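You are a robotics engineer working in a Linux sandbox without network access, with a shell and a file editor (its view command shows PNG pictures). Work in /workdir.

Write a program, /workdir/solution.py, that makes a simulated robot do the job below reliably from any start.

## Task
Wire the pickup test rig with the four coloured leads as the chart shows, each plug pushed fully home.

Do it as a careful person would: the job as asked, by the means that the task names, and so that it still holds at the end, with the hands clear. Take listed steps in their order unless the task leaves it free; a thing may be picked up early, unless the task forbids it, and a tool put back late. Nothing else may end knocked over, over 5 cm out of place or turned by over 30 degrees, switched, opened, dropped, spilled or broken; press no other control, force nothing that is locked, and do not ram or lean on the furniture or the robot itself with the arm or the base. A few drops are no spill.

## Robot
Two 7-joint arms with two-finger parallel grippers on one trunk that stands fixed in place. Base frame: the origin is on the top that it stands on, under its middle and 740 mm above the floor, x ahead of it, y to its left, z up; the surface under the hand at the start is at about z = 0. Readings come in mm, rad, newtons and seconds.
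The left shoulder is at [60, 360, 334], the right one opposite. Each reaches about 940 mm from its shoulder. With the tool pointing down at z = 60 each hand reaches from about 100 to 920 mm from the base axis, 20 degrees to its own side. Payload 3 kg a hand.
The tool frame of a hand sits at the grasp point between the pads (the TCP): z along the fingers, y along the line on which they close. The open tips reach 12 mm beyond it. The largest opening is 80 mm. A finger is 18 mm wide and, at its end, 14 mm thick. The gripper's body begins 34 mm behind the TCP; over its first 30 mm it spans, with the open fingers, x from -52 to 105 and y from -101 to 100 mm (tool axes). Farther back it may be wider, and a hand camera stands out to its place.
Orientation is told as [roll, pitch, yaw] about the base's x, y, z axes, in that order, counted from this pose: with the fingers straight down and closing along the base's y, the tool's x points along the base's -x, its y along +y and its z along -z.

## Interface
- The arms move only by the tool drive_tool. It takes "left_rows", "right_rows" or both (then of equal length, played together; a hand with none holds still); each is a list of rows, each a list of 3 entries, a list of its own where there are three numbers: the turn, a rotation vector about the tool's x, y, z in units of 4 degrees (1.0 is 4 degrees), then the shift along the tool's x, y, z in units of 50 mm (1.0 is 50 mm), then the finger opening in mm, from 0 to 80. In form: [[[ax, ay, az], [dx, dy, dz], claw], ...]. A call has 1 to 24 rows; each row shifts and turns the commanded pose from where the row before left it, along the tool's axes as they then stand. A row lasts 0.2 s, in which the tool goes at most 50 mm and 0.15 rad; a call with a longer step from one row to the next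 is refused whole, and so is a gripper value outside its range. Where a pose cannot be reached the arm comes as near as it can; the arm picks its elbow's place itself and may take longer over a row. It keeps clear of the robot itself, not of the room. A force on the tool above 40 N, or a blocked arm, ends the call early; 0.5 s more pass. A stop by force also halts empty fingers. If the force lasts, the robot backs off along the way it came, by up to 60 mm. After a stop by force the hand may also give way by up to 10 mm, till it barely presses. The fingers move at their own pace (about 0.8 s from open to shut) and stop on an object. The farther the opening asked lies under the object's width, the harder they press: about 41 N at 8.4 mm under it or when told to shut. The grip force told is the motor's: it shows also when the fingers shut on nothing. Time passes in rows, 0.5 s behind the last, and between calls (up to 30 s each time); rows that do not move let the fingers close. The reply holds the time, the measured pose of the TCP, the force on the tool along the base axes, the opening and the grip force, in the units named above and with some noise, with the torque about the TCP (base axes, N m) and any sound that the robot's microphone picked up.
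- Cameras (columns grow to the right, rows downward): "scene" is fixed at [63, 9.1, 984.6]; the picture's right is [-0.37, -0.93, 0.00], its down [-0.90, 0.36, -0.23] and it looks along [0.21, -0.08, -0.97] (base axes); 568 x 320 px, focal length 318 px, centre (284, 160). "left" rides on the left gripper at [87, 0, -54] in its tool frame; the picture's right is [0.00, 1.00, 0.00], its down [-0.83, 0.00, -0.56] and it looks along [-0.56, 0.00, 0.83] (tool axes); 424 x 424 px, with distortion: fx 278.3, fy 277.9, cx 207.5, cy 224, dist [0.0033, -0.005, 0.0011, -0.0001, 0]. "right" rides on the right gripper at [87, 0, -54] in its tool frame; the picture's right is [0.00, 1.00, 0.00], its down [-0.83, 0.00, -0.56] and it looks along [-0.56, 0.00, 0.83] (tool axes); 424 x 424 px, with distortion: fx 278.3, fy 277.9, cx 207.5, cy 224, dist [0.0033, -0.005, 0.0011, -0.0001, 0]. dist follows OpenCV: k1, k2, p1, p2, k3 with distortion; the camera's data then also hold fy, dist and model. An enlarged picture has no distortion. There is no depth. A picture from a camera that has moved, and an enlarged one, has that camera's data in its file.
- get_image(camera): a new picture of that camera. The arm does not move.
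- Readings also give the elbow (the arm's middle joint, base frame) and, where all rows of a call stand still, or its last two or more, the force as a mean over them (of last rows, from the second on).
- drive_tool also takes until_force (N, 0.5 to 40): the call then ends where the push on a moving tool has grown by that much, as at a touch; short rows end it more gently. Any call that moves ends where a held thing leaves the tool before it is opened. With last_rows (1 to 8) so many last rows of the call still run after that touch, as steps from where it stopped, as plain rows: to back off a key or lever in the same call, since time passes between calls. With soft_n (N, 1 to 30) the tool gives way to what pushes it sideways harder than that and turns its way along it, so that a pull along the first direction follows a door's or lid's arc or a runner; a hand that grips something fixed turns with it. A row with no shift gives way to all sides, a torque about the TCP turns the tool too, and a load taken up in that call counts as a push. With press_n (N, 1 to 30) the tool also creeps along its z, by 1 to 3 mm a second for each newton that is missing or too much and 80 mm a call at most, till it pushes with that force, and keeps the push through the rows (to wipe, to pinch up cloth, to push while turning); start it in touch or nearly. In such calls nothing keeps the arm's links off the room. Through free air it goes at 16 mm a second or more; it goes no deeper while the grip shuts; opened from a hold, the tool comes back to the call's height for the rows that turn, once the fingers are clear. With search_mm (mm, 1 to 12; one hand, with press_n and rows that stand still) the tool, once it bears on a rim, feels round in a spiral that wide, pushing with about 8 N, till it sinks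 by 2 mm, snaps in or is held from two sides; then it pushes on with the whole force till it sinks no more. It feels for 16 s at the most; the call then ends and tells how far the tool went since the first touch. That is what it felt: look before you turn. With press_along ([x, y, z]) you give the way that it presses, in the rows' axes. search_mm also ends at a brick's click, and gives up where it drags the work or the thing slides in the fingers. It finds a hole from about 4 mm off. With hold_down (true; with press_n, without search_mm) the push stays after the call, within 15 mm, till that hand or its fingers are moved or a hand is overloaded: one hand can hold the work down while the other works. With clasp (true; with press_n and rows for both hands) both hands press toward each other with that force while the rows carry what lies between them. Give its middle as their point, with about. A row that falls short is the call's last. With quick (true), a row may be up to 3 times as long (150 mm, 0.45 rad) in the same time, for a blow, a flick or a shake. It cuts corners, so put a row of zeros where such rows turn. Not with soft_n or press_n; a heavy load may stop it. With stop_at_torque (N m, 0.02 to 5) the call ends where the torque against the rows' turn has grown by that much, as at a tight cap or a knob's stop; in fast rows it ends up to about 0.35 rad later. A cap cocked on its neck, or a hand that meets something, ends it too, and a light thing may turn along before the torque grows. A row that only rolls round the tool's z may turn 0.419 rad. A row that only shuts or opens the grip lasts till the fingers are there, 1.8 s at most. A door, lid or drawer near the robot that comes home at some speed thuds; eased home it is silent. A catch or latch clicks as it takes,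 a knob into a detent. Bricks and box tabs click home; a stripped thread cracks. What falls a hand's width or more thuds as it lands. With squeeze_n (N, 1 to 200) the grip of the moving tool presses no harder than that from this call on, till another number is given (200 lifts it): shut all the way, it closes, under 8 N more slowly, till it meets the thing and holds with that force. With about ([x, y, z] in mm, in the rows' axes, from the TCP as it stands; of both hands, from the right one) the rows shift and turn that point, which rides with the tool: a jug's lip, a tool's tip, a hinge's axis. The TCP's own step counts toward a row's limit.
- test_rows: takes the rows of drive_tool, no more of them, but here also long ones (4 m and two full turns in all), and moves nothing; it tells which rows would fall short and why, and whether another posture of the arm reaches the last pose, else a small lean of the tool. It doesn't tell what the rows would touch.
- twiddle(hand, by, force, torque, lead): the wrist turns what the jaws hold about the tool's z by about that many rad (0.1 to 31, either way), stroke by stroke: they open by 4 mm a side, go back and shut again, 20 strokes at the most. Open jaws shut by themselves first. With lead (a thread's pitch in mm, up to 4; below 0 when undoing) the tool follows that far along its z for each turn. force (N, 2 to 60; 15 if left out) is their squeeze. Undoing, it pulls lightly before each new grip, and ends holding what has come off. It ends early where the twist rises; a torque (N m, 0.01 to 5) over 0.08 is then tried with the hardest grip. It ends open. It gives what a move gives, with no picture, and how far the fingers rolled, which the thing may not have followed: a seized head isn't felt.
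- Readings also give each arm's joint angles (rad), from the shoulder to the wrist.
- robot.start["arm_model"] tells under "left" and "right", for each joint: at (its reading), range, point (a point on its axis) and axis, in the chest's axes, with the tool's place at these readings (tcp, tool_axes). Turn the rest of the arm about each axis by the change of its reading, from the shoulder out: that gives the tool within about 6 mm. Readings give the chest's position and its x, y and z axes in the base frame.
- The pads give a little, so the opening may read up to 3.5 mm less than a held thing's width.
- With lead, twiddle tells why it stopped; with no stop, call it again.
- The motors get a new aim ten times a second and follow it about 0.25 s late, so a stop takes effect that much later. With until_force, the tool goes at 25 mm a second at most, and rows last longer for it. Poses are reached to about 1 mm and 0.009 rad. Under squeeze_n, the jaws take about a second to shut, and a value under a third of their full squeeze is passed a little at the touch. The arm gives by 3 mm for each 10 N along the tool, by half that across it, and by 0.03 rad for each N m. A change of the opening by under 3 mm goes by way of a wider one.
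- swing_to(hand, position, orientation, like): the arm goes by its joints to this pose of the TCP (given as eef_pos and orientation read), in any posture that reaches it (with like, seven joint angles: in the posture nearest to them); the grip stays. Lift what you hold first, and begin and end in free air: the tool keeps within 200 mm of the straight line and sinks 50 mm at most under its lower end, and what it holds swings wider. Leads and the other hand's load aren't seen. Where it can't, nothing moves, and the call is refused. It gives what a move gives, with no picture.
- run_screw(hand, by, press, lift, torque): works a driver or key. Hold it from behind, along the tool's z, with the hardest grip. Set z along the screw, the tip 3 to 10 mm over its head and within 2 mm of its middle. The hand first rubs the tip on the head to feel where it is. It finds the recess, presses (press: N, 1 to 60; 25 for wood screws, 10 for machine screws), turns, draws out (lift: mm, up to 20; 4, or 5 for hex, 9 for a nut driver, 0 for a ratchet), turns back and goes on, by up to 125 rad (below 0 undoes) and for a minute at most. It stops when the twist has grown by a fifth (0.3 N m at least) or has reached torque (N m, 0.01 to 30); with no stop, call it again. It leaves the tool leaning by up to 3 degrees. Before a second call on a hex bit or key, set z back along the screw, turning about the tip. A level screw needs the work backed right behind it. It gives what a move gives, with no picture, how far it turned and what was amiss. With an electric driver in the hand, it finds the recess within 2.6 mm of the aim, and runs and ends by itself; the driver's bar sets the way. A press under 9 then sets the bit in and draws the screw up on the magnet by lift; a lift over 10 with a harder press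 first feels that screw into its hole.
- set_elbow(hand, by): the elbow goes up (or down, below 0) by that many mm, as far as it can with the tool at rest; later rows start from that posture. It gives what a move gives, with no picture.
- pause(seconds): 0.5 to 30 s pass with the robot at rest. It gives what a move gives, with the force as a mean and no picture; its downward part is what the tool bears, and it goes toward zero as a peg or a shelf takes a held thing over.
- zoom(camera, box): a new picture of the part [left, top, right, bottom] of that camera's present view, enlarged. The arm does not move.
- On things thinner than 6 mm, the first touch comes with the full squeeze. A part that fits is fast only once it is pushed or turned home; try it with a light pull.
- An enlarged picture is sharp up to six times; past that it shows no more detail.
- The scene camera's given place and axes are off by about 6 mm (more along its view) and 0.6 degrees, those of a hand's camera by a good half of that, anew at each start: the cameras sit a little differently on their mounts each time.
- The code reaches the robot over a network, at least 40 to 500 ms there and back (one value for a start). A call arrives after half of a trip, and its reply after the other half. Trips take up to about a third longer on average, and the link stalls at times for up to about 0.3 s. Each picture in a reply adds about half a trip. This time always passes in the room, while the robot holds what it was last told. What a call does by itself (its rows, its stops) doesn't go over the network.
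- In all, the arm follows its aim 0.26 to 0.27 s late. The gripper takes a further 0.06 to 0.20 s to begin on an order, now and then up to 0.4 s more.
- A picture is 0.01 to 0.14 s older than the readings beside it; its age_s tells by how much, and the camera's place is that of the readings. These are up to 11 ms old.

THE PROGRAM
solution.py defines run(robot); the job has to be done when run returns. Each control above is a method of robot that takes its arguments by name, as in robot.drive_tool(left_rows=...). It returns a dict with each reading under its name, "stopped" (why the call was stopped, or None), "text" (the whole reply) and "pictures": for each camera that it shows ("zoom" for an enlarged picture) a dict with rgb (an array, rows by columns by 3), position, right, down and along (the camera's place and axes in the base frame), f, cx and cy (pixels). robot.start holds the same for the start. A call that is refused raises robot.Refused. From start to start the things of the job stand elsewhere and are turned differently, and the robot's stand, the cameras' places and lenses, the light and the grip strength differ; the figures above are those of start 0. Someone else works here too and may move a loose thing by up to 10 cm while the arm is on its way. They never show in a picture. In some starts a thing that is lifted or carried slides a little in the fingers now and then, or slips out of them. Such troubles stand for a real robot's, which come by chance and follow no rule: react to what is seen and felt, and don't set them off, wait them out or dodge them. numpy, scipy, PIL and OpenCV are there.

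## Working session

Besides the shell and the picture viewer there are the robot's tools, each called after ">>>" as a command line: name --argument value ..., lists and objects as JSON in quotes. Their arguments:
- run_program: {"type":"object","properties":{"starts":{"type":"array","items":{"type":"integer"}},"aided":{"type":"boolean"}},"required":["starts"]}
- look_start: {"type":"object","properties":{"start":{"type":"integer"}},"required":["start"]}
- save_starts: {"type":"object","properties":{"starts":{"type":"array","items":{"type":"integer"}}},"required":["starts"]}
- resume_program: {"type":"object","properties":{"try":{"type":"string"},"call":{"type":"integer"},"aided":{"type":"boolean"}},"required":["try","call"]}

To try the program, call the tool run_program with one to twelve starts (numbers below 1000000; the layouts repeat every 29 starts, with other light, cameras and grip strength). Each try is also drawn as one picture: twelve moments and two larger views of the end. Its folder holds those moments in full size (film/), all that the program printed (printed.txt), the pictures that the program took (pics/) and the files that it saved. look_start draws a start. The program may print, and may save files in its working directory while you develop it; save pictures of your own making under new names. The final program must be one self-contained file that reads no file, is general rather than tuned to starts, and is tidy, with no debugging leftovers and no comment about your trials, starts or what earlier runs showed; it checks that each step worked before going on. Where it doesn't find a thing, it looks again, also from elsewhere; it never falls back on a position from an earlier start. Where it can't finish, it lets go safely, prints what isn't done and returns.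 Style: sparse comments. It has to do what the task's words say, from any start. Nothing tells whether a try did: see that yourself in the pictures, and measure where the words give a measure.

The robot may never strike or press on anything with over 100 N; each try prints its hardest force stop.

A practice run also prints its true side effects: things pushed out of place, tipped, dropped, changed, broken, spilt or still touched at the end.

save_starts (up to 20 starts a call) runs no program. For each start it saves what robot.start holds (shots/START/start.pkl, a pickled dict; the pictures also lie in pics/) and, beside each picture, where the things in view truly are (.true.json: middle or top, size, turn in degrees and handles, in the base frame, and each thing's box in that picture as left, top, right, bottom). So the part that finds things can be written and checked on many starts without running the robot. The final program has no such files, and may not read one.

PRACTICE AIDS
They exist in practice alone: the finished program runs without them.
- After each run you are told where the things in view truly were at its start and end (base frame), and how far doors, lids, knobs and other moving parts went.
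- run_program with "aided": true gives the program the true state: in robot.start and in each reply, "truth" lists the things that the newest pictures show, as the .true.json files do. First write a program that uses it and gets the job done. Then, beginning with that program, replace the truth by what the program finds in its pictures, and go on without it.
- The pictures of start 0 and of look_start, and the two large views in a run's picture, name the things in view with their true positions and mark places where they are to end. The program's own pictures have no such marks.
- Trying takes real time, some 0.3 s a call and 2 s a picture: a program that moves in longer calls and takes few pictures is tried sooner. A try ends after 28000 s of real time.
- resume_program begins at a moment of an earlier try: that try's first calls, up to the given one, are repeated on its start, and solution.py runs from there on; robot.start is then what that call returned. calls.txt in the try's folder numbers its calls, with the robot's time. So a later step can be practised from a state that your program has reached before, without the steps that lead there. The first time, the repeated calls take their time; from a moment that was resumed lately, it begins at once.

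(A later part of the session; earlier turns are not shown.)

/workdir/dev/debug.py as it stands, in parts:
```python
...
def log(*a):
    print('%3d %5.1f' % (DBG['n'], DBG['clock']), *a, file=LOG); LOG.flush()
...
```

>>> run_program --starts '[2018,2047,2076,2006,2035,2008,2037,2027,2056,2007,2022,2066]' --aided true

```text
start 2018: the program ran to its end; ended at 662 s after 425 calls; force stops 0; side effects: none; picture: runs/058_start2018/film.png
truly, at the start (base frame, mm): red patch lead middle [190.0, 58.0, 5.0]; red jack plug middle [154.0, -71.0, 8.0], turned 10.0 degrees; red jack plug middle [207.0, -74.0, 7.0], turned -174.0 degrees; yellow patch lead middle [302.0, 127.0, 3.0]; yellow jack plug middle [317.0, -7.0, 7.0], turned -111.0 degrees; yellow jack plug middle [354.0, 0.0, 7.0], turned -126.0 degrees; blue patch lead middle [276.0, -334.0, 3.0]; blue jack plug middle [210.0, -214.0, 7.0], turned 11.0 degrees; blue jack plug middle [248.0, -200.0, 7.0], turned 5.0 degrees; white patch lead middle [358.0, -304.0, 24.0]; white jack plug middle [305.0, -186.0, 7.0], turned -158.0 degrees; white jack plug middle [343.0, -171.0, 7.0], turned -157.0 degrees; wiring chart middle [617.0, -187.0, 133.0], turned -93.0 degrees
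truly, at the end (base frame, mm): red patch lead middle [433.0, -60.0, 87.0]; red jack plug middle [410.0, -159.0, 51.0], turned 62.0 degrees; red jack plug middle [410.0, 100.0, 51.0], turned 88.0 degrees; yellow patch lead middle [374.0, -80.0, 100.0]; yellow jack plug middle [410.0, 40.0, 51.0], turned 87.0 degrees; yellow jack plug middle [410.0, -201.0, 51.0], turned 136.0 degrees; blue patch lead middle [345.0, -97.0, 131.0]; blue jack plug middle [410.0, -20.0, 51.0], turned 111.0 degrees; blue jack plug middle [410.0, -117.0, 51.0], turned 95.0 degrees; white patch lead middle [366.0, -321.0, 68.0]; white jack plug middle [410.0, -340.0, 51.0], turned 136.0 degrees; white jack plug middle [410.0, -243.0, 51.0], turned 91.0 degrees
The yellow lead needs another try: the plug is not where it was seen.
All plugs are home.
{'yellow': 2}

start 2047: the program ran to its end; ended at 705 s after 404 calls; force stops 0; side effects: none; picture: runs/058_start2047/film.png
truly, at the start (base frame, mm): red patch lead middle [190.0, 58.0, 5.0]; red jack plug middle [154.0, -71.0, 8.0], turned 10.0 degrees; red jack plug middle [207.0, -74.0, 7.0], turned -174.0 degrees; yellow patch lead middle [302.0, 127.0, 3.0]; yellow jack plug middle [317.0, -7.0, 7.0], turned -111.0 degrees; yellow jack plug middle [354.0, 0.0, 7.0], turned -126.0 degrees; blue patch lead middle [276.0, -334.0, 3.0]; blue jack plug middle [210.0, -214.0, 7.0], turned 11.0 degrees; blue jack plug middle [248.0, -200.0, 7.0], turned 5.0 degrees; white patch lead middle [358.0, -304.0, 24.0]; white jack plug middle [305.0, -186.0, 7.0], turned -158.0 degrees; white jack plug middle [343.0, -171.0, 7.0], turned -157.0 degrees; wiring chart middle [617.0, -187.0, 133.0], turned -93.0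 degrees; pickup cover middle [385.0, 305.0, 17.0], turned -90.0 degrees
truly, at the end (base frame, mm): red patch lead middle [411.0, -51.0, 85.0]; red jack plug middle [410.0, -159.0, 51.0], turned 59.0 degrees; red jack plug middle [410.0, 100.0, 51.0], turned 87.0 degrees; yellow patch lead middle [370.0, -77.0, 91.0]; yellow jack plug middle [410.0, 40.0, 51.0], turned 89.0 degrees; yellow jack plug middle [410.0, -201.0, 51.0], turned 123.0 degrees; blue patch lead middle [346.0, -96.0, 134.0]; blue jack plug middle [410.0, -20.0, 51.0], turned 102.0 degrees; blue jack plug middle [410.0, -117.0, 51.0], turned 90.0 degrees; white patch lead middle [363.0, -320.0, 71.0]; white jack plug middle [410.0, -340.0, 51.0], turned 132.0 degrees; white jack plug middle [410.0, -243.0, 51.0], turned 85.0 degrees
All plugs are home.
{'yellow': 1}

start 2076: the program ran to its end; ended at 676 s after 402 calls; force stops 0; side effects: none; picture: runs/058_start2076/film.png
truly, at the start (base frame, mm): red patch lead middle [190.0, 58.0, 5.0]; red jack plug middle [154.0, -71.0, 8.0], turned 10.0 degrees; red jack plug middle [207.0, -74.0, 7.0], turned -174.0 degrees; yellow patch lead middle [302.0, 127.0, 3.0]; yellow jack plug middle [317.0, -7.0, 7.0], turned -111.0 degrees; yellow jack plug middle [354.0, 0.0, 7.0], turned -126.0 degrees; blue patch lead middle [276.0, -334.0, 3.0]; blue jack plug middle [210.0, -214.0, 7.0], turned 11.0 degrees; blue jack plug middle [248.0, -200.0, 7.0], turned 5.0 degrees; white patch lead middle [358.0, -304.0, 24.0]; white jack plug middle [305.0, -186.0, 7.0], turned -158.0 degrees; white jack plug middle [343.0, -171.0, 7.0], turned -157.0 degrees; wiring chart middle [617.0, -187.0, 133.0], turned -93.0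 degrees
truly, at the end (base frame, mm): red patch lead middle [432.0, -61.0, 86.0]; red jack plug middle [410.0, -159.0, 51.0], turned 65.0 degrees; red jack plug middle [410.0, 100.0, 51.0], turned 88.0 degrees; yellow patch lead middle [371.0, -79.0, 96.0]; yellow jack plug middle [410.0, 40.0, 51.0], turned 94.0 degrees; yellow jack plug middle [410.0, -201.0, 51.0], turned 132.0 degrees; blue patch lead middle [348.0, -98.0, 124.0]; blue jack plug middle [410.0, -20.0, 51.0], turned 168.0 degrees; blue jack plug middle [410.0, -117.0, 51.0], turned 89.0 degrees; white patch lead middle [369.0, -322.0, 67.0]; white jack plug middle [410.0, -340.0, 51.0], turned 136.0 degrees; white jack plug middle [410.0, -243.0, 51.0], turned 97.0 degrees
All plugs are home.
{'yellow': 1}

start 2006: the program ran to its end; ended at 873 s after 422 calls; force stops 0; side effects: none; picture: runs/058_start2006/film.png
truly, at the start (base frame, mm): red patch lead middle [127.0, 74.0, 3.0]; red jack plug middle [175.0, -54.0, 7.0], turned -144.0 degrees; red jack plug middle [210.0, -35.0, 7.0], turned 6.0 degrees; yellow patch lead middle [325.0, 162.0, 3.0]; yellow jack plug middle [320.0, 25.0, 7.0], turned -167.0 degrees; yellow jack plug middle [360.0, 29.0, 7.0], turned -161.0 degrees; blue patch lead middle [299.0, -324.0, 5.0]; blue jack plug middle [207.0, -224.0, 7.0], turned -159.0 degrees; blue jack plug middle [234.0, -204.0, 7.0], turned -157.0 degrees; white patch lead middle [276.0, -254.0, 4.0]; white jack plug middle [301.0, -118.0, 7.0], turned 162.0 degrees; white jack plug middle [340.0, -134.0, 7.0], turned 162.0 degrees; wiring chart middle [620.0, -62.0, 133.0], turned -87.0 degrees
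truly, at the end (base frame, mm): red patch lead middle [359.0, 32.0, 84.0]; red jack plug middle [410.0, -109.0, 51.0], turned -3.0 degrees; red jack plug middle [410.0, 150.0, 51.0], turned 90.0 degrees; yellow patch lead middle [374.0, -26.0, 78.0]; yellow jack plug middle [410.0, 90.0, 51.0], turned 89.0 degrees; yellow jack plug middle [410.0, -151.0, 51.0], turned 136.0 degrees; blue patch lead middle [369.0, -84.0, 103.0]; blue jack plug middle [410.0, 30.0, 51.0], turned 60.0 degrees; blue jack plug middle [410.0, -67.0, 51.0], turned 45.0 degrees; white patch lead middle [359.0, -216.0, 100.0]; white jack plug middle [410.0, -193.0, 51.0], turned 99.0 degrees; white jack plug middle [410.0, -290.0, 51.0], turned 60.0 degrees
All plugs are home.
{'yellow': 1, 'blue': 1}

start 2035: the program ran to its end; ended at 1330 s after 656 calls; force stops 0; side effects: none; picture: runs/058_start2035/film.png
truly, at the start (base frame, mm): red patch lead middle [127.0, 74.0, 3.0]; red jack plug middle [175.0, -54.0, 7.0], turned -144.0 degrees; red jack plug middle [210.0, -35.0, 7.0], turned 6.0 degrees; yellow patch lead middle [326.0, 162.0, 3.0]; yellow jack plug middle [320.0, 25.0, 7.0], turned -167.0 degrees; yellow jack plug middle [360.0, 29.0, 7.0], turned -161.0 degrees; blue patch lead middle [299.0, -324.0, 5.0]; blue jack plug middle [207.0, -224.0, 7.0], turned -159.0 degrees; blue jack plug middle [234.0, -204.0, 7.0], turned -158.0 degrees; white patch lead middle [276.0, -254.0, 4.0]; white jack plug middle [301.0, -118.0, 7.0], turned 162.0 degrees; white jack plug middle [340.0, -134.0, 7.0], turned 162.0 degrees; wiring chart middle [620.0, -62.0, 133.0], turned -87.0 degrees; pickup cover middle [385.0, 355.0, 17.0], turned -90.0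 degrees; pole piece board middle [325.0, 355.0, 7.0], turned -90.0 degrees; pickup leaflet middle [594.0, 520.0, 133.0], turned -90.0 degrees
truly, at the end (base frame, mm): red patch lead middle [401.0, 9.0, 85.0]; red jack plug middle [410.0, 150.0, 51.0], turned -77.0 degrees; red jack plug middle [410.0, -109.0, 51.0], turned 85.0 degrees; yellow patch lead middle [407.0, -27.0, 74.0]; yellow jack plug middle [410.0, 90.0, 51.0], turned 93.0 degrees; yellow jack plug middle [410.0, -151.0, 51.0], turned 140.0 degrees; blue patch lead middle [384.0, -90.0, 89.0]; blue jack plug middle [410.0, 30.0, 51.0], turned 111.0 degrees; blue jack plug middle [410.0, -67.0, 51.0], turned 113.0 degrees; white patch lead middle [381.0, -228.0, 73.0]; white jack plug middle [410.0, -193.0, 51.0], turned 95.0 degrees; white jack plug middle [410.0, -290.0, 51.0], turned 174.0 degrees
The white lead needs another try: the lead slipped out.
The plug in meter IN may not be home and is pressed again.
The plug in selector IN B may not be home and is pressed again.
The plug in selector IN A may not be home and is pressed again.
All plugs are home.
{'white': 3, 7: 1, 'yellow': 1, 4: 1, 'blue': 1, 3: 1}

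start 2008: the program ran to its end; ended at 660 s after 392 calls; force stops 0; side effects: none; picture: runs/058_start2008/film.png
truly, at the start (base frame, mm): red patch lead middle [63.0, 94.0, 3.0]; red jack plug middle [110.0, -35.0, 7.0], turned -145.0 degrees; red jack plug middle [145.0, -16.0, 7.0], turned 5.0 degrees; yellow patch lead middle [198.0, 126.0, 3.0]; yellow jack plug middle [257.0, 3.0, 7.0], turned -139.0 degrees; yellow jack plug middle [290.0, 25.0, 7.0], turned -133.0 degrees; blue patch lead middle [194.0, -340.0, 3.0]; blue jack plug middle [176.0, -204.0, 7.0], turned -9.0 degrees; blue jack plug middle [216.0, -204.0, 7.0], turned -15.0 degrees; white patch lead middle [268.0, -308.0, 3.0]; white jack plug middle [264.0, -171.0, 7.0], turned -14.0 degrees; white jack plug middle [304.0, -176.0, 7.0], turned -14.0 degrees; wiring chart middle [547.0, -165.0, 133.0], turned -95.0 degrees
truly, at the end (base frame, mm): red patch lead middle [370.0, 12.0, 90.0]; red jack plug middle [360.0, -109.0, 51.0], turned -161.0 degrees; red jack plug middle [360.0, 150.0, 51.0], turned -86.0 degrees; yellow patch lead middle [377.0, -21.0, 89.0]; yellow jack plug middle [360.0, 90.0, 51.0], turned 89.0 degrees; yellow jack plug middle [360.0, -151.0, 51.0], turned 145.0 degrees; blue patch lead middle [293.0, -45.0, 133.0]; blue jack plug middle [360.0, 30.0, 51.0], turned 94.0 degrees; blue jack plug middle [360.0, -67.0, 51.0], turned 88.0 degrees; white patch lead middle [303.0, -249.0, 146.0]; white jack plug middle [360.0, -290.0, 51.0], turned 80.0 degrees; white jack plug middle [360.0, -193.0, 51.0], turned 61.0 degrees
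All plugs are home.
{'white': 1}

start 2037: the program ran to its end; ended at 691 s after 401 calls; force stops 0; side effects: none; picture: runs/058_start2037/film.png
truly, at the start (base frame, mm): red patch lead middle [63.0, 94.0, 3.0]; red jack plug middle [110.0, -35.0, 7.0], turned -145.0 degrees; red jack plug middle [145.0, -16.0, 7.0], turned 5.0 degrees; yellow patch lead middle [198.0, 126.0, 3.0]; yellow jack plug middle [257.0, 2.0, 7.0], turned -139.0 degrees; yellow jack plug middle [290.0, 25.0, 7.0], turned -133.0 degrees; blue patch lead middle [194.0, -340.0, 3.0]; blue jack plug middle [176.0, -204.0, 7.0], turned -9.0 degrees; blue jack plug middle [216.0, -205.0, 7.0], turned -15.0 degrees; white patch lead middle [268.0, -308.0, 3.0]; white jack plug middle [264.0, -171.0, 7.0], turned -14.0 degrees; white jack plug middle [303.0, -176.0, 7.0], turned -14.0 degrees; wiring chart middle [547.0, -165.0, 133.0], turned -95.0 degrees
truly, at the end (base frame, mm): red patch lead middle [371.0, 11.0, 89.0]; red jack plug middle [360.0, -109.0, 51.0], turned -166.0 degrees; red jack plug middle [360.0, 150.0, 51.0], turned -90.0 degrees; yellow patch lead middle [390.0, -24.0, 87.0]; yellow jack plug middle [360.0, 90.0, 51.0], turned 86.0 degrees; yellow jack plug middle [360.0, -151.0, 51.0], turned 137.0 degrees; blue patch lead middle [294.0, -43.0, 136.0]; blue jack plug middle [360.0, 30.0, 51.0], turned 97.0 degrees; blue jack plug middle [360.0, -67.0, 51.0], turned 91.0 degrees; white patch lead middle [309.0, -248.0, 154.0]; white jack plug middle [360.0, -290.0, 51.0], turned 87.0 degrees; white jack plug middle [360.0, -193.0, 51.0], turned 63.0 degrees
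All plugs are home.
{'white': 1}

start 2027: the program ran to its end; ended at 773 s after 442 calls; force stops 0; side effects: none; picture: runs/058_start2027/film.png
truly, at the start (base frame, mm): red patch lead middle [257.0, 53.0, 3.0]; red jack plug middle [214.0, -77.0, 7.0], turned 177.0 degrees; red jack plug middle [253.0, -83.0, 7.0], turned -120.0 degrees; yellow patch lead middle [285.0, 107.0, 5.0]; yellow jack plug middle [338.0, -20.0, 7.0], turned -155.0 degrees; yellow jack plug middle [357.0, -6.0, 7.0], turned -156.0 degrees; blue patch lead middle [245.0, -342.0, 3.0]; blue jack plug middle [217.0, -207.0, 7.0], turned -5.0 degrees; blue jack plug middle [257.0, -205.0, 7.0], turned -11.0 degrees; white patch lead middle [337.0, -357.0, 3.0]; white jack plug middle [306.0, -224.0, 7.0], turned -3.0 degrees; white jack plug middle [346.0, -221.0, 7.0], turned -3.0 degrees; wiring chart middle [616.0, -95.0, 133.0], turned -95.0 degrees; pickup cover middle [385.0, 305.0, 17.0], turned -90.0 degrees
truly, at the end (base frame, mm): red patch lead middle [366.0, -19.0, 73.0]; red jack plug middle [410.0, -159.0, 51.0], turned 12.0 degrees; red jack plug middle [410.0, 100.0, 51.0], turned 90.0 degrees; yellow patch lead middle [379.0, -81.0, 70.0]; yellow jack plug middle [410.0, 40.0, 51.0], turned -90.0 degrees; yellow jack plug middle [410.0, -201.0, 51.0], turned 10.0 degrees; blue patch lead middle [342.0, -96.0, 115.0]; blue jack plug middle [410.0, -20.0, 51.0], turned 137.0 degrees; blue jack plug middle [410.0, -117.0, 51.0], turned 87.0 degrees; white patch lead middle [341.0, -308.0, 109.0]; white jack plug middle [410.0, -340.0, 51.0], turned 81.0 degrees; white jack plug middle [410.0, -243.0, 51.0], turned 42.0 degrees
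All plugs are home.
{'white': 1, 'yellow': 1}

start 2056: the program ran to its end; ended at 1759 s after 949 calls; force stops 0; side effects: none; picture: runs/058_start2056/film.png
truly, at the start (base frame, mm): red patch lead middle [257.0, 53.0, 3.0]; red jack plug middle [214.0, -77.0, 7.0], turned 177.0 degrees; red jack plug middle [253.0, -83.0, 7.0], turned -120.0 degrees; yellow patch lead middle [285.0, 107.0, 5.0]; yellow jack plug middle [338.0, -20.0, 7.0], turned -155.0 degrees; yellow jack plug middle [357.0, -6.0, 7.0], turned -156.0 degrees; blue patch lead middle [245.0, -342.0, 3.0]; blue jack plug middle [217.0, -207.0, 7.0], turned -5.0 degrees; blue jack plug middle [257.0, -205.0, 7.0], turned -11.0 degrees; white patch lead middle [337.0, -357.0, 3.0]; white jack plug middle [306.0, -224.0, 7.0], turned -3.0 degrees; white jack plug middle [346.0, -221.0, 7.0], turned -3.0 degrees; wiring chart middle [616.0, -95.0, 133.0], turned -95.0 degrees
truly, at the end (base frame, mm): red patch lead middle [438.0, -3.0, 73.0]; red jack plug middle [410.0, -159.0, 51.0], turned -113.0 degrees; red jack plug middle [410.0, 100.0, 51.0], turned 94.0 degrees; yellow patch lead middle [412.0, -102.0, 93.0]; yellow jack plug middle [410.0, 40.0, 51.0], turned 92.0 degrees; yellow jack plug middle [410.0, -201.0, 51.0], turned 68.0 degrees; blue patch lead middle [342.0, -99.0, 107.0]; blue jack plug middle [410.0, -20.0, 51.0], turned 137.0 degrees; blue jack plug middle [410.0, -117.0, 51.0], turned 92.0 degrees; white patch lead middle [344.0, -311.0, 123.0]; white jack plug middle [410.0, -340.0, 51.0], turned 92.0 degrees; white jack plug middle [410.0, -243.0, 51.0], turned 63.0 degrees
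The plug in selector IN C may not be home and is pressed again.
The plug in selector IN C may not be home and is pressed again.
The plug in selector IN C may not be home and is pressed again.
The yellow lead needs another try: the fingers did not get hold of the lead.
The yellow lead needs another try: the fingers did not get hold of the lead.
The yellow lead needs another try: the fingers did not get hold of the lead.
The yellow lead needs another try: the fingers did not get hold of the lead.
The yellow lead needs another try: the fingers did not get hold of the lead.
The yellow lead needs another try: the fingers did not get hold of the lead.
The yellow lead needs another try: the fingers did not get hold of the lead.
The plug in selector IN C may not be home and is pressed again.
All plugs are home.
{'yellow': 9, 5: 4}

start 2007: the program ran to its end; ended at 880 s after 506 calls; force stops 0; side effects: none; picture: runs/058_start2007/film.png
truly, at the start (base frame, mm): red patch lead middle [234.0, 66.0, 3.0]; red jack plug middle [205.0, -68.0, 7.0], turned -177.0 degrees; red jack plug middle [245.0, -71.0, 7.0], turned -27.0 degrees; yellow patch lead middle [320.0, 117.0, 3.0]; yellow jack plug middle [309.0, -19.0, 7.0], turned -169.0 degrees; yellow jack plug middle [349.0, -17.0, 7.0], turned -163.0 degrees; blue patch lead middle [238.0, -430.0, 3.0]; blue jack plug middle [229.0, -294.0, 7.0], turned -13.0 degrees; blue jack plug middle [269.0, -297.0, 7.0], turned -19.0 degrees; white patch lead middle [320.0, -344.0, 3.0]; white jack plug middle [304.0, -208.0, 7.0], turned -10.0 degrees; white jack plug middle [344.0, -209.0, 7.0], turned -10.0 degrees; wiring chart middle [621.0, -17.0, 133.0], turned -94.0 degrees; pickup cover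 middle [385.0, 305.0, 17.0], turned -90.0 degrees
truly, at the end (base frame, mm): red patch lead middle [390.0, -28.0, 79.0]; red jack plug middle [410.0, -159.0, 51.0], turned 119.0 degrees; red jack plug middle [410.0, 100.0, 51.0], turned 89.0 degrees; yellow patch lead middle [378.0, -70.0, 60.0]; yellow jack plug middle [410.0, 40.0, 51.0], turned 91.0 degrees; yellow jack plug middle [410.0, -201.0, 51.0], turned 139.0 degrees; blue patch lead middle [346.0, -103.0, 125.0]; blue jack plug middle [410.0, -20.0, 51.0], turned 117.0 degrees; blue jack plug middle [410.0, -117.0, 51.0], turned 87.0 degrees; white patch lead middle [343.0, -307.0, 97.0]; white jack plug middle [410.0, -340.0, 51.0], turned 85.0 degrees; white jack plug middle [410.0, -243.0, 51.0], turned 66.0 degrees
The blue lead needs another try: the left arm found no way.
All plugs are home.
{'yellow': 1, 'blue': 2}

start 2022: the program ran to its end; ended at 1509 s after 843 calls; force stops 0; side effects: none; picture: runs/058_start2022/film.png
truly, at the start (base frame, mm): red patch lead middle [209.0, 124.0, 3.0]; red jack plug middle [219.0, -12.0, 7.0], turned -160.0 degrees; red jack plug middle [258.0, -3.0, 7.0], turned -10.0 degrees; yellow patch lead middle [327.0, 117.0, 3.0]; yellow jack plug middle [314.0, -19.0, 7.0], turned -170.0 degrees; yellow jack plug middle [354.0, -17.0, 7.0], turned -164.0 degrees; blue patch lead middle [297.0, -320.0, 3.0]; blue jack plug middle [211.0, -209.0, 7.0], turned 22.0 degrees; blue jack plug middle [257.0, -193.0, 7.0], turned -44.0 degrees; white patch lead middle [348.0, -267.0, 4.0]; white jack plug middle [312.0, -138.0, 7.0], turned -161.0 degrees; white jack plug middle [357.0, -127.0, 7.0], turned -175.0 degrees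; wiring chart middle [604.0, -64.0, 133.0], turned -93.0 degrees; pickup cover middle [385.0, 355.0, 17.0], turned -90.0 degrees; pickup leaflet middle [594.0, 520.0, 133.0], turned -90.0 degrees
truly, at the end (base frame, mm): red patch lead middle [358.0, 32.0, 86.0]; red jack plug middle [410.0, -109.0, 51.0], turned 34.0 degrees; red jack plug middle [410.0, 150.0, 51.0], turned 87.0 degrees; yellow patch lead middle [373.0, -26.0, 78.0]; yellow jack plug middle [410.0, 90.0, 51.0], turned 88.0 degrees; yellow jack plug middle [410.0, -151.0, 51.0], turned 133.0 degrees; blue patch lead middle [345.0, -51.0, 123.0]; blue jack plug middle [410.0, 30.0, 51.0], turned 117.0 degrees; blue jack plug middle [410.0, -67.0, 51.0], turned 96.0 degrees; white patch lead middle [377.0, -276.0, 56.0]; white jack plug middle [410.0, -193.0, 51.0], turned 93.0 degrees; white jack plug middle [410.0, -290.0, 51.0], turned 34.0 degrees
The white lead needs another try: the fingers did not get hold of the lead.
The white lead needs another try: the plug is not where it was seen.
The white lead needs another try: the left arm found no way.
The white lead needs another try: the fingers did not get hold of the lead.
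The white lead needs another try: the fingers did not get hold of the lead.
The plug in NECK pickup may not be home and is pressed again.
The plug in meter IN may not be home and is pressed again.
All plugs are home.
{'white': 7, 'yellow': 1, 0: 1, 7: 1}

start 2066: the program ran to its end; ended at 744 s after 438 calls; force stops 0; side effects: none; picture: runs/058_start2066/film.png
truly, at the start (base frame, mm): red patch lead middle [63.0, 94.0, 3.0]; red jack plug middle [110.0, -35.0, 7.0], turned -145.0 degrees; red jack plug middle [145.0, -16.0, 7.0], turned 5.0 degrees; yellow patch lead middle [198.0, 126.0, 3.0]; yellow jack plug middle [257.0, 3.0, 7.0], turned -139.0 degrees; yellow jack plug middle [290.0, 25.0, 7.0], turned -133.0 degrees; blue patch lead middle [194.0, -340.0, 3.0]; blue jack plug middle [176.0, -204.0, 7.0], turned -9.0 degrees; blue jack plug middle [216.0, -204.0, 7.0], turned -15.0 degrees; white patch lead middle [268.0, -308.0, 3.0]; white jack plug middle [264.0, -171.0, 7.0], turned -14.0 degrees; white jack plug middle [304.0, -176.0, 7.0], turned -14.0 degrees; wiring chart middle [547.0, -165.0, 133.0], turned -95.0 degrees; pickup cover middle [335.0, 355.0, 17.0], turned -90.0 degrees
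truly, at the end (base frame, mm): red patch lead middle [360.0, 11.0, 95.0]; red jack plug middle [360.0, -109.0, 51.0], turned -174.0 degrees; red jack plug middle [360.0, 150.0, 51.0], turned -88.0 degrees; yellow patch lead middle [372.0, -23.0, 89.0]; yellow jack plug middle [360.0, 90.0, 51.0], turned 91.0 degrees; yellow jack plug middle [360.0, -151.0, 51.0], turned 132.0 degrees; blue patch lead middle [293.0, -43.0, 133.0]; blue jack plug middle [360.0, 30.0, 51.0], turned 94.0 degrees; blue jack plug middle [360.0, -67.0, 51.0], turned 90.0 degrees; white patch lead middle [305.0, -250.0, 148.0]; white jack plug middle [360.0, -290.0, 51.0], turned 88.0 degrees; white jack plug middle [360.0, -193.0, 51.0], turned 61.0 degrees
The white lead needs another try: the lead slipped out.
All plugs are home.
{'white': 2}
```

```bash
cd /workdir
cat > dev/t45.py <<'EOF'
import glob,re,sys
tot=0; side=0
def short(s): return re.sub(r' +',' ',re.sub(r' q \[[^]]*\]','',s)).replace("'until_force'",'uf').replace(' stopped in row',' STOP').split('(right')[0].split('(left')[0][:120]
for f in sorted(glob.glob(f'runs/{sys.argv[1]}_*/log.txt')):
    L=open(f).read().split('\n')
    for i,l in enumerate(L):
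        if '> withdraw' in l:
            tot+=1; j=i+1
            while j<len(L) and not ('> ' in L[j][8:14]): j+=1
            seg=L[i+1:j]; side+=any("'until_force': 4" in s for s in seg)
            if any('stopped' in s for s in seg) or any('< withdraw False' in s for s in seg):
                print(f[5:-8],l)
                for s in seg: print('     ',short(s))
print(tot,side)
EOF
python3 dev/t45.py 058
```

```text
058_start2006  99 210.3 > withdraw [right 7]
      100 211.6 . r 0 swing err [ 0. -0.4 -0.6] [ 423.8 -290.4 101.7] F [-0.1 -0.1 -0.3] g 20.3 head pan, tilt: [-0.255, 1.192
      101 213.5 . r 5 {uf: 4} [ 424.6 -277.6 102.1] F [-1.2 -3.2 1.5] g 21.0 head pan, tilt: [-0.255, 1.192] STOP 3 
      102 218.7 . r 9 {uf: 5} [ 399.2 -277.6 205.1] F [-0.3 0.3 -0.4] g 20.4 head pan, tilt: [-0.255, 1.192]
      102 218.7 < withdraw True
      103 222.6 . r 0 swing err [ 0.4 -0.2 0.1] [ 420.4 -330.2 500.1] F [-0.3 1.2 0. ] g 20.4 head pan, tilt: [-0.255, 1.192]
      104 224.5 . r 1 [ 420.5 -330.1 499.8] F [ 0.7 0. -0.1] g 80.1 head pan, tilt: [-0.255, 1.192]
058_start2006 293 615.0 > withdraw [left 4]
      294 616.2 . l 0 swing err [ 0.1 -0.2 -0.2] [ 423.9 -109. 103.2] F [0.2 0.8 0.2] g 20.3 head pan, tilt: [-0.255, 1.192]
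      295 618.1 . l 5 {uf: 4} [425.6 -95.2 103.5] F [ 0.5 0.8 -0.5] g 20.3 head pan, tilt: [-0.255, 1.192] STOP 3 
      296 623.3 . l 9 {uf: 5} [400.1 -95.9 204.9] F [-0.9 -0.3 -0.6] g 20.3 head pan, tilt: [-0.255, 1.192]
      296 623.3 < withdraw True
      297 627.9 . l 0 swing err [-0.1 0.4 0.3] [419.9 330.4 500.3] F [0.6 0.5 0.1] g 20.3 head pan, tilt: [-0.255, 1.192]
      298 629.7 . l 1 [420. 329.9 499.7] F [-0.4 -0.1 -0.4] g 79.7 head pan, tilt: [-0.255, 1.192]
058_start2007 357 641.3 > withdraw [right 4]
      358 642.3 . r 0 swing err [-0.5 0.2 0.3] [ 423.2 -158.6 103.3] F [ 0.4 1.3 -0.3] g 20.4
      359 643.9 . r 5 {uf: 4} [ 424.7 -146.5 102.7] F [-0.2 -3.7 0.6] g 21.1 STOP 3 
      360 648.9 . r 9 {uf: 5} [ 399.8 -147. 205.1] F [-0.4 -0.3 0. ] g 20.6
      360 648.9 < withdraw True
      361 652.7 . r 0 swing err [-0.4 0.1 -0.4] [ 419.6 -329.9 499.6] F [-0.4 0. 0.2] g 20.6
      362 654.2 . r 1 [ 419.7 -329.9 500. ] F [-0.2 -0.2 0. ] g 80.1
058_start2008 298 508.2 > withdraw [left 4]
      299 509.2 . l 0 swing err [-0.2 0.7 0.1] [ 372.6 -107.8 102.4] F [ 0.1 0.4 -0.2] g 20.1
      300 511.4 . l 5 {uf: 4} [376.7 -68.9 102. ] F [-0.4 -0.2 0.7] g 20.1
      301 516.1 . l 9 {uf: 5} [356.1 -69.8 190.1] F [-0.2 -0.3 0.4] g 20.1 STOP 9 
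      302 517.3 . l 2 {uf: 5} [353. -67.6 205.8] F [-0.2 -0.1 0.1] g 20.1
      302 517.3 < withdraw True
      303 521.6 . l 0 swing err [ 0.1 0.1 -0.1] [420.1 330.1 499.9] F [ 0.7 0.2 -0.5] g 20.1
      304 522.8 . l 1 [420.1 330. 499.9] F [ 0.2 0.4 -0.2] g 79.8
058_start2022 745 1311.5 > withdraw [left 7]
      746 1312.5 . l 0 swing err [-0.1 -0.4 0.7] [ 421.8 -290.4 111.7] F [ 0.1 -0.3 0.9] g 20.0
      747 1314.3 . l 5 {uf: 4} [ 423.4 -272.7 110.3] F [ 0.2 -2.3 1. ] g 20.5 STOP 4 
      748 1318.8 . l 9 {uf: 5} [ 399.5 -271.7 204.9] F [-0.5 -0.6 -0.2] g 19.9
      748 1318.8 < withdraw True
      749 1323.5 . l 0 swing err [-0.4 -0.3 -0.2] [419.6 329.7 499.8] F [ 0.4 0.5 -0.3] g 19.9
      750 1325.2 . l 1 [419.7 329.8 499.5] F [ 0.4 0.7 -0.1] g 79.9
058_start2027 350 613.5 > withdraw [left 4]
      351 614.5 . l 0 swing err [ 0.1 0.4 -0.2] [ 424.2 -158.2 102.6] F [ 0.2 0.2 -0.2] g 20.2
      352 616.1 . l 5 {uf: 4} [ 424.1 -146. 103.6] F [-1.6 -3.4 0.2] g 20.6 STOP 3 
      353 621.1 . l 9 {uf: 5} [ 401.7 -145.1 205.5] F [ 0.4 -0.4 0.5] g 20.1
      353 621.1 < withdraw True
      354 625.5 . l 0 swing err [-0.5 -0.3 0.1] [419.5 329.7 500.1] F [ 0. -0.1 0. ] g 20.1
      355 627.0 . l 1 [419.6 329.5 500. ] F [-1. 0.3 -1.2] g 80.0
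058_start2035 240 492.3 > withdraw [left 7]
      241 493.6 . l 0 swing err [-0. -0. 0.1] [ 422.6 -290.1 104.3] F [ 0.1 -1.1 0.6] g 20.1
      242 495.3 . l 5 {uf: 4} [ 425.1 -281. 104.8] F [ 1.1 -3.5 -0.6] g 20.6 STOP 3 
      243 500.3 . l 9 {uf: 5} [ 398.4 -280.3 203.9] F [ 0.7 0.6 -0.2] g 20.0
      243 500.3 < withdraw True
      244 505.2 . l 0 swing err [0. 0.3 0.2] [420. 330.3 500.2] F [0.4 0.2 0.2] g 20.0
      245 506.7 . l 1 [420.2 330.3 500.1] F [ 0. -1.2 0.1] g 79.8
058_start2035 435 880.6 > withdraw [left 4]
      436 881.9 . l 0 swing err [-0.6 0.1 0.4] [ 423.5 -108.6 105.1] F [-1.2 0.2 0.1] g 19.8
      437 884.4 . l 5 {uf: 4} [429.6 -69.4 105.5] F [ 0. -0.7 1. ] g 19.8
      438 888.1 . l 9 {uf: 5} [414.8 -68.8 163.7] F [ 0. -1.1 -0.5] g 19.7 STOP 6 
      439 890.6 . l 4 {uf: 5} [404.6 -69.6 193.1] F [-0.3 -0.6 -2.7] g 19.6 STOP 4 
      439 890.6 < withdraw False
      440 892.0 . l 1 {uf: 5} [405.5 -69.6 205.6] F [-0.2 0.2 0. ] g 19.6
      441 896.5 . l 0 swing err [ 0.2 0.1 -0.3] [420.2 330.1 499.7] F [0.7 0.4 0.5] g 19.6
      442 898.3 . l 1 [420.1 330.3 499.7] F [ 0.6 -0.2 0.3] g 79.9
058_start2037 308 536.9 > withdraw [left 4]
      309 537.9 . l 0 swing err [ 0.1 0.1 -0.3] [ 373.5 -108.8 101. ] F [ 0. -0.7 -0.4] g 20.1 head pan, tilt: [-0.316, 1.208]
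      310 540.2 . l 5 {uf: 4} [378.3 -68.7 101.2] F [-0.2 -1.1 0.4] g 20.1 head pan, tilt: [-0.316, 1.208]
      311 545.2 . l 9 {uf: 5} [354.2 -70.2 196.9] F [-0.4 0.3 -0.6] g 20.1 head pan, tilt: [-0.316, 1.208] STOP 9 
      312 546.1 . l 1 {uf: 5} [354. -68.1 205.2] F [-0.4 0.2 0.1] g 20.1 head pan, tilt: [-0.316, 1.208]
      312 546.1 < withdraw True
      313 550.4 . l 0 swing err [-0.1 -0.1 0.1] [419.9 329.9 500.1] F [-0.3 -0.3 -0.6] g 20.1 head pan, tilt: [-0.316, 1.208]
      314 551.9 . l 1 [419.7 329.8 500. ] F [-0.3 0.2 -0.3] g 80.1 head pan, tilt: [-0.316, 1.208]
058_start2056 857 1586.5 > withdraw [right 2]
      858 1587.6 . r 0 swing err [-0.3 0.1 -0.2] [423.5 -19.4 101.8] F [-1.1 -0.4 -0.4] g 20.1
      859 1589.4 . r 5 {uf: 4} [424.3 -31.7 101.5] F [-1.1 2.2 0.9] g 20.4 STOP 3 
      860 1594.5 . r 9 {uf: 5} [399.7 -32.3 205.3] F [0. 0.3 0.1] g 20.3
      860 1594.5 < withdraw True
      861 1598.7 . r 0 swing err [ 0.3 -0.3 -0.1] [ 420.3 -330.3 499.9] F [-0.1 -0.1 -0.4] g 20.3
      862 1600.4 . r 1 [ 420.4 -330.1 499.7] F [-0.3 -0.1 1. ] g 79.6
058_start2056 905 1678.8 > withdraw [left 5]
      906 1680.0 . l 0 swing err [ 0.1 -0.1 0.1] [ 426.1 -201.3 101.8] F [ 0.1 0. -0.5] g 20.4
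      907 1682.1 . l 5 {uf: 4} [ 427.5 -179.9 101.3] F [-0.1 -2.7 0.7] g 20.3 STOP 4 
      908 1683.6 . l 9 {uf: 5} [ 425.6 -180.8 105.4] F [-0.7 -3.2 -3.3] g 20.3 STOP 2 
      908 1683.6 < withdraw False
      909 1685.6 . l 9 {uf: 5} [ 427.4 -180.4 121.9] F [0.4 0.1 0.3] g 20.1 STOP 3 
      910 1689.8 . l 7 {uf: 5} [ 426.9 -180.8 204.3] F [-0.2 -0.9 -0.1] g 20.1
      911 1694.3 . l 0 swing err [-0.1 0. -0.2] [419.9 330. 499.8] F [-0.3 0.2 0.1] g 20.1
      912 1696.0 . l 1 [420.2 330. 499.6] F [-0.5 -0.5 0.7] g 80.0
058_start2056 938 1742.0 > withdraw [right 5]
      939 1743.1 . r 0 swing err [-0.4 0.5 -0. ] [ 423. -200.2 111. ] F [-0.9 0.1 -0.4] g 20.2
      940 1745.1 . r 5 {uf: 4} [ 424.5 -183.3 109.9] F [-0.4 -3. -0.4] g 21.0 STOP 4 
      941 1749.9 . r 9 {uf: 5} [ 400.3 -183.2 205.7] F [-0.3 0.9 0.6] g 20.4
      941 1749.9 < withdraw True
      942 1753.9 . r 0 swing err [-0.2 0.2 -0.1] [ 419.8 -329.8 499.9] F [-0.4 -0.4 0.9] g 20.4
      943 1755.3 . r 1 [ 419.8 -329.6 500. ] F [-0.6 -0.3 0. ] g 80.1
058_start2066 343 583.2 > withdraw [left 4]
      344 584.1 . l 0 swing err [ 0.1 -0.2 -0. ] [ 374.3 -108.3 103. ] F [-0.7 0.4 -0.3] g 20.2
      345 586.4 . l 5 {uf: 4} [379.9 -67.9 103. ] F [-0.4 -0.4 1.1] g 20.2
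      346 591.6 . l 9 {uf: 5} [354.8 -68.8 201.1] F [ 0.2 -1.9 -3. ] g 20.1 STOP 9 
      346 591.6 < withdraw True
      347 595.9 . l 0 swing err [-0.8 0.3 -0.2] [419.2 330.3 499.8] F [-1.1 0. 0.5] g 20.2
      348 597.4 . l 1 [419.7 330. 499.8] F [ 0.2 0. -0.3] g 79.6
106 57
```

```bash
cd /workdir; for s in 2056 2022 2035; do echo == $s; grep -E '> (reseat|free_socket|rake|lay_down|relocate|wire|push_home)|!! (take|look_again|carry|hand_over|insert|lift) |< withdraw False|seated \[.*\{[0-9]' runs/058_start$s/log.txt | cut -c1-125 | sed -E 's/  +/ /g' | awk 'NR<=60'; done | cut -c1-120 | head -130
```

```text
== 2056
 39 62.6 > wire [<G left [ 304.7 -198.3 13.4] (6.4, 0, 20.0, array([ 0. , 0. , -85.9]), 2.0)>]
 62 117.9 > push_home [right <white [-6.9 0. 16.6] [-0.392 0. 0.92 ] 0.92> 7 False]
 86 154.2 > wire [<G left [ 343.2 -197.9 16.2] (6.4, 0, 14.0, array([ 8. , 0. , -90.9]), 6.9)>]
109 206.9 > push_home [right <white [-6.9 0. 16.6] [-0.39 -0. 0.921] 0.92> 6 False]
145 252.6 > relocate [<yellow [337.3 -20. 7. ] [ 0.432 -0.902 0. ] 0.92>]
170 288.4 > wire [<G right [280.8 -0.3 13.4] (6.4, 0, 20.0, array([ 0. , 0. , 114.9]), 3.7)>]
197 357.8 > push_home [left <yellow [-7.2 0. 15.9] [-0.392 0. 0.92 ] 0.90> 1 True]
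222 393.5 > relocate [<yellow [367.3 0.4 7. ] [-0.092 -0.996 0. ] 0.85>]
247 448.2 > wire [<G left [ 298.2 -144.9 13.4] (6.4, 0, 20.0, array([ 0. , 0. , 80.5]), 2.4)>]
271 511.8 > push_home [right <yellow [-7.7 0. 17. ] [-0.393 -0. 0.92 ] 0.86> 5 False]
297 561.2 seated [1, 5, 6, 7] {5: np.float64(1.7398055682660436)}
297 561.2 > reseat [5]
302 573.6 > free_socket [left <yellow [-7. 0. 16.6] [-0.391 0. 0.921] 0.00> 5]
309 583.2 > rake [left <yellow [-8.3 0. 19.5] [-0.391 0. 0.921] 0.00> 5]
317 601.8 > push_home [left <yellow [-8.3 0. 19.5] [-0.391 0. 0.921] 0.00> 5 False]
343 650.2 seated [1, 5, 6, 7] {5: np.float64(1.741693064930823)}
343 650.2 > reseat [5]
348 662.1 > free_socket [right <yellow [-7. 0. 16.6] [-0.391 0. 0.921] 0.00> 5]
355 671.9 > rake [right <yellow [-8.3 0. 19.6] [-0.391 0. 0.921] 0.00> 5]
365 686.8 > push_home [right <yellow [-8.3 0. 19.6] [-0.391 0. 0.921] 0.00> 5 False]
391 735.4 seated [1, 5, 6, 7] {5: np.float64(1.9894310844817213)}
391 735.4 > reseat [5]
396 747.8 > free_socket [left <yellow [-7. 0. 16.6] [-0.391 0. 0.921] 0.00> 5]
397 749.1 > lay_down [left yellow]
423 799.2 > wire [<G right [254. 88.3 13.4] (6.4, 0, 20.0, array([ 0. , -0. , -8.8]), 3.7)>]
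439 837.2 !! take the fingers did not get hold of the lead
461 868.2 > wire [<G right [272.4 83.9 13.4] (6.4, 0, 20.0, array([0. , 0. , 7.9]), 5.3)>]
474 900.2 !! take the fingers did not get hold of the lead
505 946.6 > relocate [<yellow [298.1 84.7 7. ] [-0.998 -0.066 0. ] 0.77>]
518 976.2 !! take the fingers did not get hold of the lead
520 976.2 !! carry the fingers did not get hold of the lead
550 1023.5 > relocate [<yellow [409.7 40.1 51. ] [-0. -0. -1.] 0.00> None]
557 1044.2 !! take the fingers did not get hold of the lead
559 1044.2 !! carry the fingers did not get hold of the lead
579 1074.3 > wire [<G right [270.6 84.6 13.4] (6.4, 0, 20.0, array([-0., -0., 0.]), 5.3)>]
587 1094.3 !! take the fingers did not get hold of the lead
618 1140.6 > relocate [<yellow [409.7 40.1 51. ] [-0. -0. -1.] 0.00> None]
625 1161.9 !! take the fingers did not get hold of the lead
627 1161.9 !! carry the fingers did not get hold of the lead
647 1191.8 > wire [<G right [269.6 83.9 13.4] (6.4, 0, 20.0, array([ 0. , 0. , 10.8]), 5.3)>]
655 1211.6 !! take the fingers did not get hold of the lead
678 1241.6 > wire [<G right [ 249.2 -104.7 14.4] (6.4, 0, 20.0, array([-0. , 10. , 81.3]), 2.0)>]
704 1301.6 > push_home [left <red [-7.3 -0. 16.1] [-0.386 0. 0.923] 0.90> 0 False]
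727 1334.3 > wire [<G right [248.1 -36.9 13.4] (6.4, 0, 20.0, array([ 0. , 0. , 36.1]), 1.9)>]
751 1392.1 > push_home [left <red [-7. -0. 17.1] [-0.391 -0. 0.92 ] 0.97> 4 False]
777 1427.2 > wire [<G left [ 255.9 -181.2 13.4] (6.4, 0, 20.0, array([ 0. , 0. , -86.5]), 0.1)>]
800 1484.0 > push_home [right <blue [-6.7 -0. 16.2] [-0.39 0. 0.921] 0.93> 3 False]
832 1520.5 > wire [<G left [ 191.3 -196.1 13.4] (6.4, 0, 20.0, array([ 0. , 0. , -5.6]), 1.1)>]
855 1581.1 > push_home [right <blue [-7.4 -0. 16.4] [-0.392 -0. 0.92 ] 0.93> 2 False]
879 1615.6 > wire [<G right [277.9 49.2 13.4] (6.4, 0, 20.0, array([ 0. , 0. , 122.8]), 2.7)>]
903 1673.3 > push_home [left <yellow [-6.8 -0. 19.2] [-0.394 0. 0.919] 0.84> 5 False]
908 1683.6 < withdraw False
923 1709.2 seated [0, 1, 2, 3, 4, 5, 6, 7] {5: np.float64(-0.7550702014663049)}
923 1709.2 > reseat [5]
928 1720.9 > push_home [right <yellow [-7. 0. 16.6] [-0.391 0. 0.921] 0.00> 5]
== 2022
 63 95.5 > wire [<G left [ 308.2 -113.6 19.4] (6.4, 0, 20.0, array([ -0. , 0. , -79.6]), 0.2)>]
 86 146.7 > push_home [right <white [-7.2 0. 16.9] [-0.391 0. 0.92 ] 0.87> 6 False]
112 185.8 > relocate [<white [ 359.4 -127.2 13.7] [-0.139 0.988 0.061] 0.90>]
120 200.7 !! take the fingers did not get hold of the lead
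122 200.7 !! carry the fingers did not get hold of the lead
143 235.7 > relocate [<white [ 359. -127.7 13.1] [-0.14 0.99 -0.013] 0.88>]
147 241.4 !! look_again the plug is not where it was seen
170 269.7 > relocate [<white [ 359.2 -127.5 13.3] [-0.139 0.99 0.024] 0.88>]
175 284.3 !! take the left arm found no way
177 284.3 !! carry the left arm found no way
196 308.6 > relocate [<white [ 409.1 -193.1 51. ] [-0. -0. -1.] 0.00> None]
203 328.3 !! take the fingers did not get hold of the lead
205 328.3 !! carry the fingers did not get hold of the lead
226 361.7 > relocate [<white [ 360.6 -127.5 14.6] [-0.141 0.99 0.031] 0.87>]
257 406.9 > wire [<G right [265.1 -27.5 16.5] (6.4, 0, 20.0, array([ -0. , 0. , 104.1]), 1.1)>]
281 465.3 > push_home [left <red [-6.8 0. 16.7] [-0.394 0. 0.919] 0.88> 0 True]
317 507.1 > relocate [<white [ 409.1 -193.1 51. ] [-0. -0. -1.] 0.00> None]
323 527.6 !! take the fingers did not get hold of the lead
325 527.6 !! carry the fingers did not get hold of the lead
360 567.6 > relocate [<white [302. -75.4 11.2] [-0.213 0.977 -0.013] 0.93>]
385 610.0 > wire [<G left [241. -52.1 15.8] (6.4, 0, 20.0, array([ -0. , 0. , -63.1]), 4.2)>]
408 661.1 > push_home [right <white [-7.4 0. 16.5] [-0.389 0. 0.921] 0.89> 7 False]
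433 697.7 > wire [<G right [313.4 -46.3 13.4] (6.4, 0, 20.0, array([ 0. , 0. , 90.3]), 1.3)>]
456 748.4 > push_home [left <yellow [-6.7 0. 17.2] [-0.395 -0. 0.919] 0.81> 1 False]
487 794.2 > relocate [<yellow [360.7 -16.3 12.3] [-0.168 -0.985 0.037] 0.84>]
523 865.0 > wire [<G right [295.4 -71. 13.4] (6.4, 0, 20.0, array([-0. , -0. , 73.1]), 1.9)>]
546 915.9 > push_home [left <yellow [-7.6 0. 16.6] [-0.39 -0. 0.921] 0.84> 5 False]
573 961.6 > wire [<G right [249.2 -1.1 13.4] (6.4, 0, 20.0, array([-0. , -0. , 70.9]), 1.1)>]
596 1011.8 > push_home [left <red [-7.6 -0. 16.8] [-0.39 -0. 0.921] 0.89> 4 False]
631 1086.5 seated [0, 1, 4, 5, 6, 7] {0: np.float64(1.0041362401649594)}
631 1086.5 > reseat [0]
636 1096.3 > push_home [left <red [-7. 0. 16.6] [-0.391 0. 0.921] 0.00> 0]
679 1169.8 > wire [<G left [ 246.4 -172.1 14.8] (6.4, 0, 20.0, array([ 0. , -0. , -62.6]), 0.3)>]
703 1227.2 > push_home [right <blue [-7.5 0. 17.1] [-0.393 0. 0.919] 0.87> 3 True]
730 1281.3 seated [0, 1, 3, 4, 5, 6, 7] {7: np.float64(1.2282439983913052)}
730 1281.3 > reseat [7]
735 1292.3 > push_home [left <white [-7. 0. 16.6] [-0.391 0. 0.921] 0.00> 7]
781 1380.9 > wire [<G left [ 186.5 -195. 15. ] (6.4, 0, 20.0, array([4. , 0. , 2.6]), 2.6)>]
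804 1433.5 > push_home [right <blue [-7.6 0. 17.5] [-0.389 0. 0.921] 0.86> 2 False]
== 2035
 39 65.6 > wire [<G left [307.7 -95. 13.4] (6.4, 0, 20.0, array([ 0. , 0. , -108.5]), 0.5)>]
 62 123.1 > push_home [right <white [-7.4 0. 16.9] [-0.392 0. 0.92 ] 0.94> 6 False]
 85 158.9 > relocate [<white [ 347.4 -125.7 7. ] [-0.109 0.994 0. ] 0.93>]
 98 196.3 !! carry the lead slipped out
117 219.4 > relocate [<white [ 356. -140.4 11.9] [-0.195 0.969 -0.151] 0.93>]
148 281.9 > relocate [<white [ 342.7 -142. 7. ] [0.105 0.994 0. ] 0.80>]
168 321.7 > wire [<G left [275.1 -79.2 13.4] (6.4, 0, 20.0, array([ 0. , 0. , -83.7]), 4.0)>]
192 384.3 > push_home [right <white [-6.6 -0. 17.2] [-0.394 -0. 0.919] 0.91> 7 False]
217 441.7 seated [6, 7] {7: np.float64(4.9914530004238795)}
217 441.7 > reseat [7]
222 453.6 > free_socket [left <white [-7. 0. 16.6] [-0.391 0. 0.921] 0.00> 7]
229 462.9 > rake [left <white [-9. 0. 21.3] [-0.391 0. 0.921] 0.00> 7]
238 486.6 > push_home [left <white [-9. 0. 21.3] [-0.391 0. 0.921] 0.00> 7 True]
255 506.7 > wire [<G right [321.9 1.7 13.4] (6.4, 0, 20.0, array([ 0. , 0. , 94.8]), 0.9)>]
278 566.9 > push_home [left <yellow [-5.5 0. 16.6] [-0.393 0. 0.92 ] 0.86> 1 False]
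303 603.2 > relocate [<yellow [366.1 30.2 7. ] [-0.102 -0.995 0. ] 0.90>]
327 643.2 > wire [<G right [292.7 -45.9 13.4] (6.4, 0, 20.0, array([ 0., 0., 72.]), 2.9)>]
350 703.8 > push_home [left <yellow [-8.1 0. 16.3] [-0.39 -0. 0.921] 0.71> 5 False]
369 725.1 > wire [<G left [184.5 -75. 13.4] (6.4, 0, 20.0, array([ 0. , 0. , 117.9]), 1.7)>]
393 791.5 > push_home [right <red [-6.6 -0. 16. ] [-0.391 0. 0.921] 0.89> 0 False]
409 809.9 > wire [<G right [213.2 -5.6 13.4] (6.4, 0, 20.0, array([ 0. , 0. , 11.3]), 1.9)>]
433 875.0 > push_home [left <red [-7.7 -0. 16.9] [-0.395 -0. 0.918] 0.99> 4 True]
439 890.6 < withdraw False
455 921.2 seated [0, 1, 4, 5, 6, 7] {4: np.float64(0.9981462363410758)}
455 921.2 > reseat [4]
460 933.3 > push_home [left <red [-7. 0. 16.6] [-0.391 0. 0.921] 0.00> 4]
502 1001.2 > relocate [<blue [ 195.8 -200.1 7. ] [-0.898 0.44 0. ] 0.87>]
531 1058.9 > wire [<G left [ 198.4 -142.8 13.4] (6.4, 0, 20.0, array([ 0. , 0. , -21.3]), 0.9)>]
554 1119.8 > push_home [right <blue [-6. -0. 16.6] [-0.392 0. 0.92 ] 0.90> 3 False]
580 1175.8 seated [0, 1, 3, 4, 5, 6, 7] {3: np.float64(3.751624169900433)}
580 1175.8 > reseat [3]
585 1188.4 > free_socket [left <blue [-7. 0. 16.6] [-0.391 0. 0.921] 0.00> 3]
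592 1198.4 > rake [left <blue [-8.5 0. 20. ] [-0.391 0. 0.921] 0.00> 3]
```

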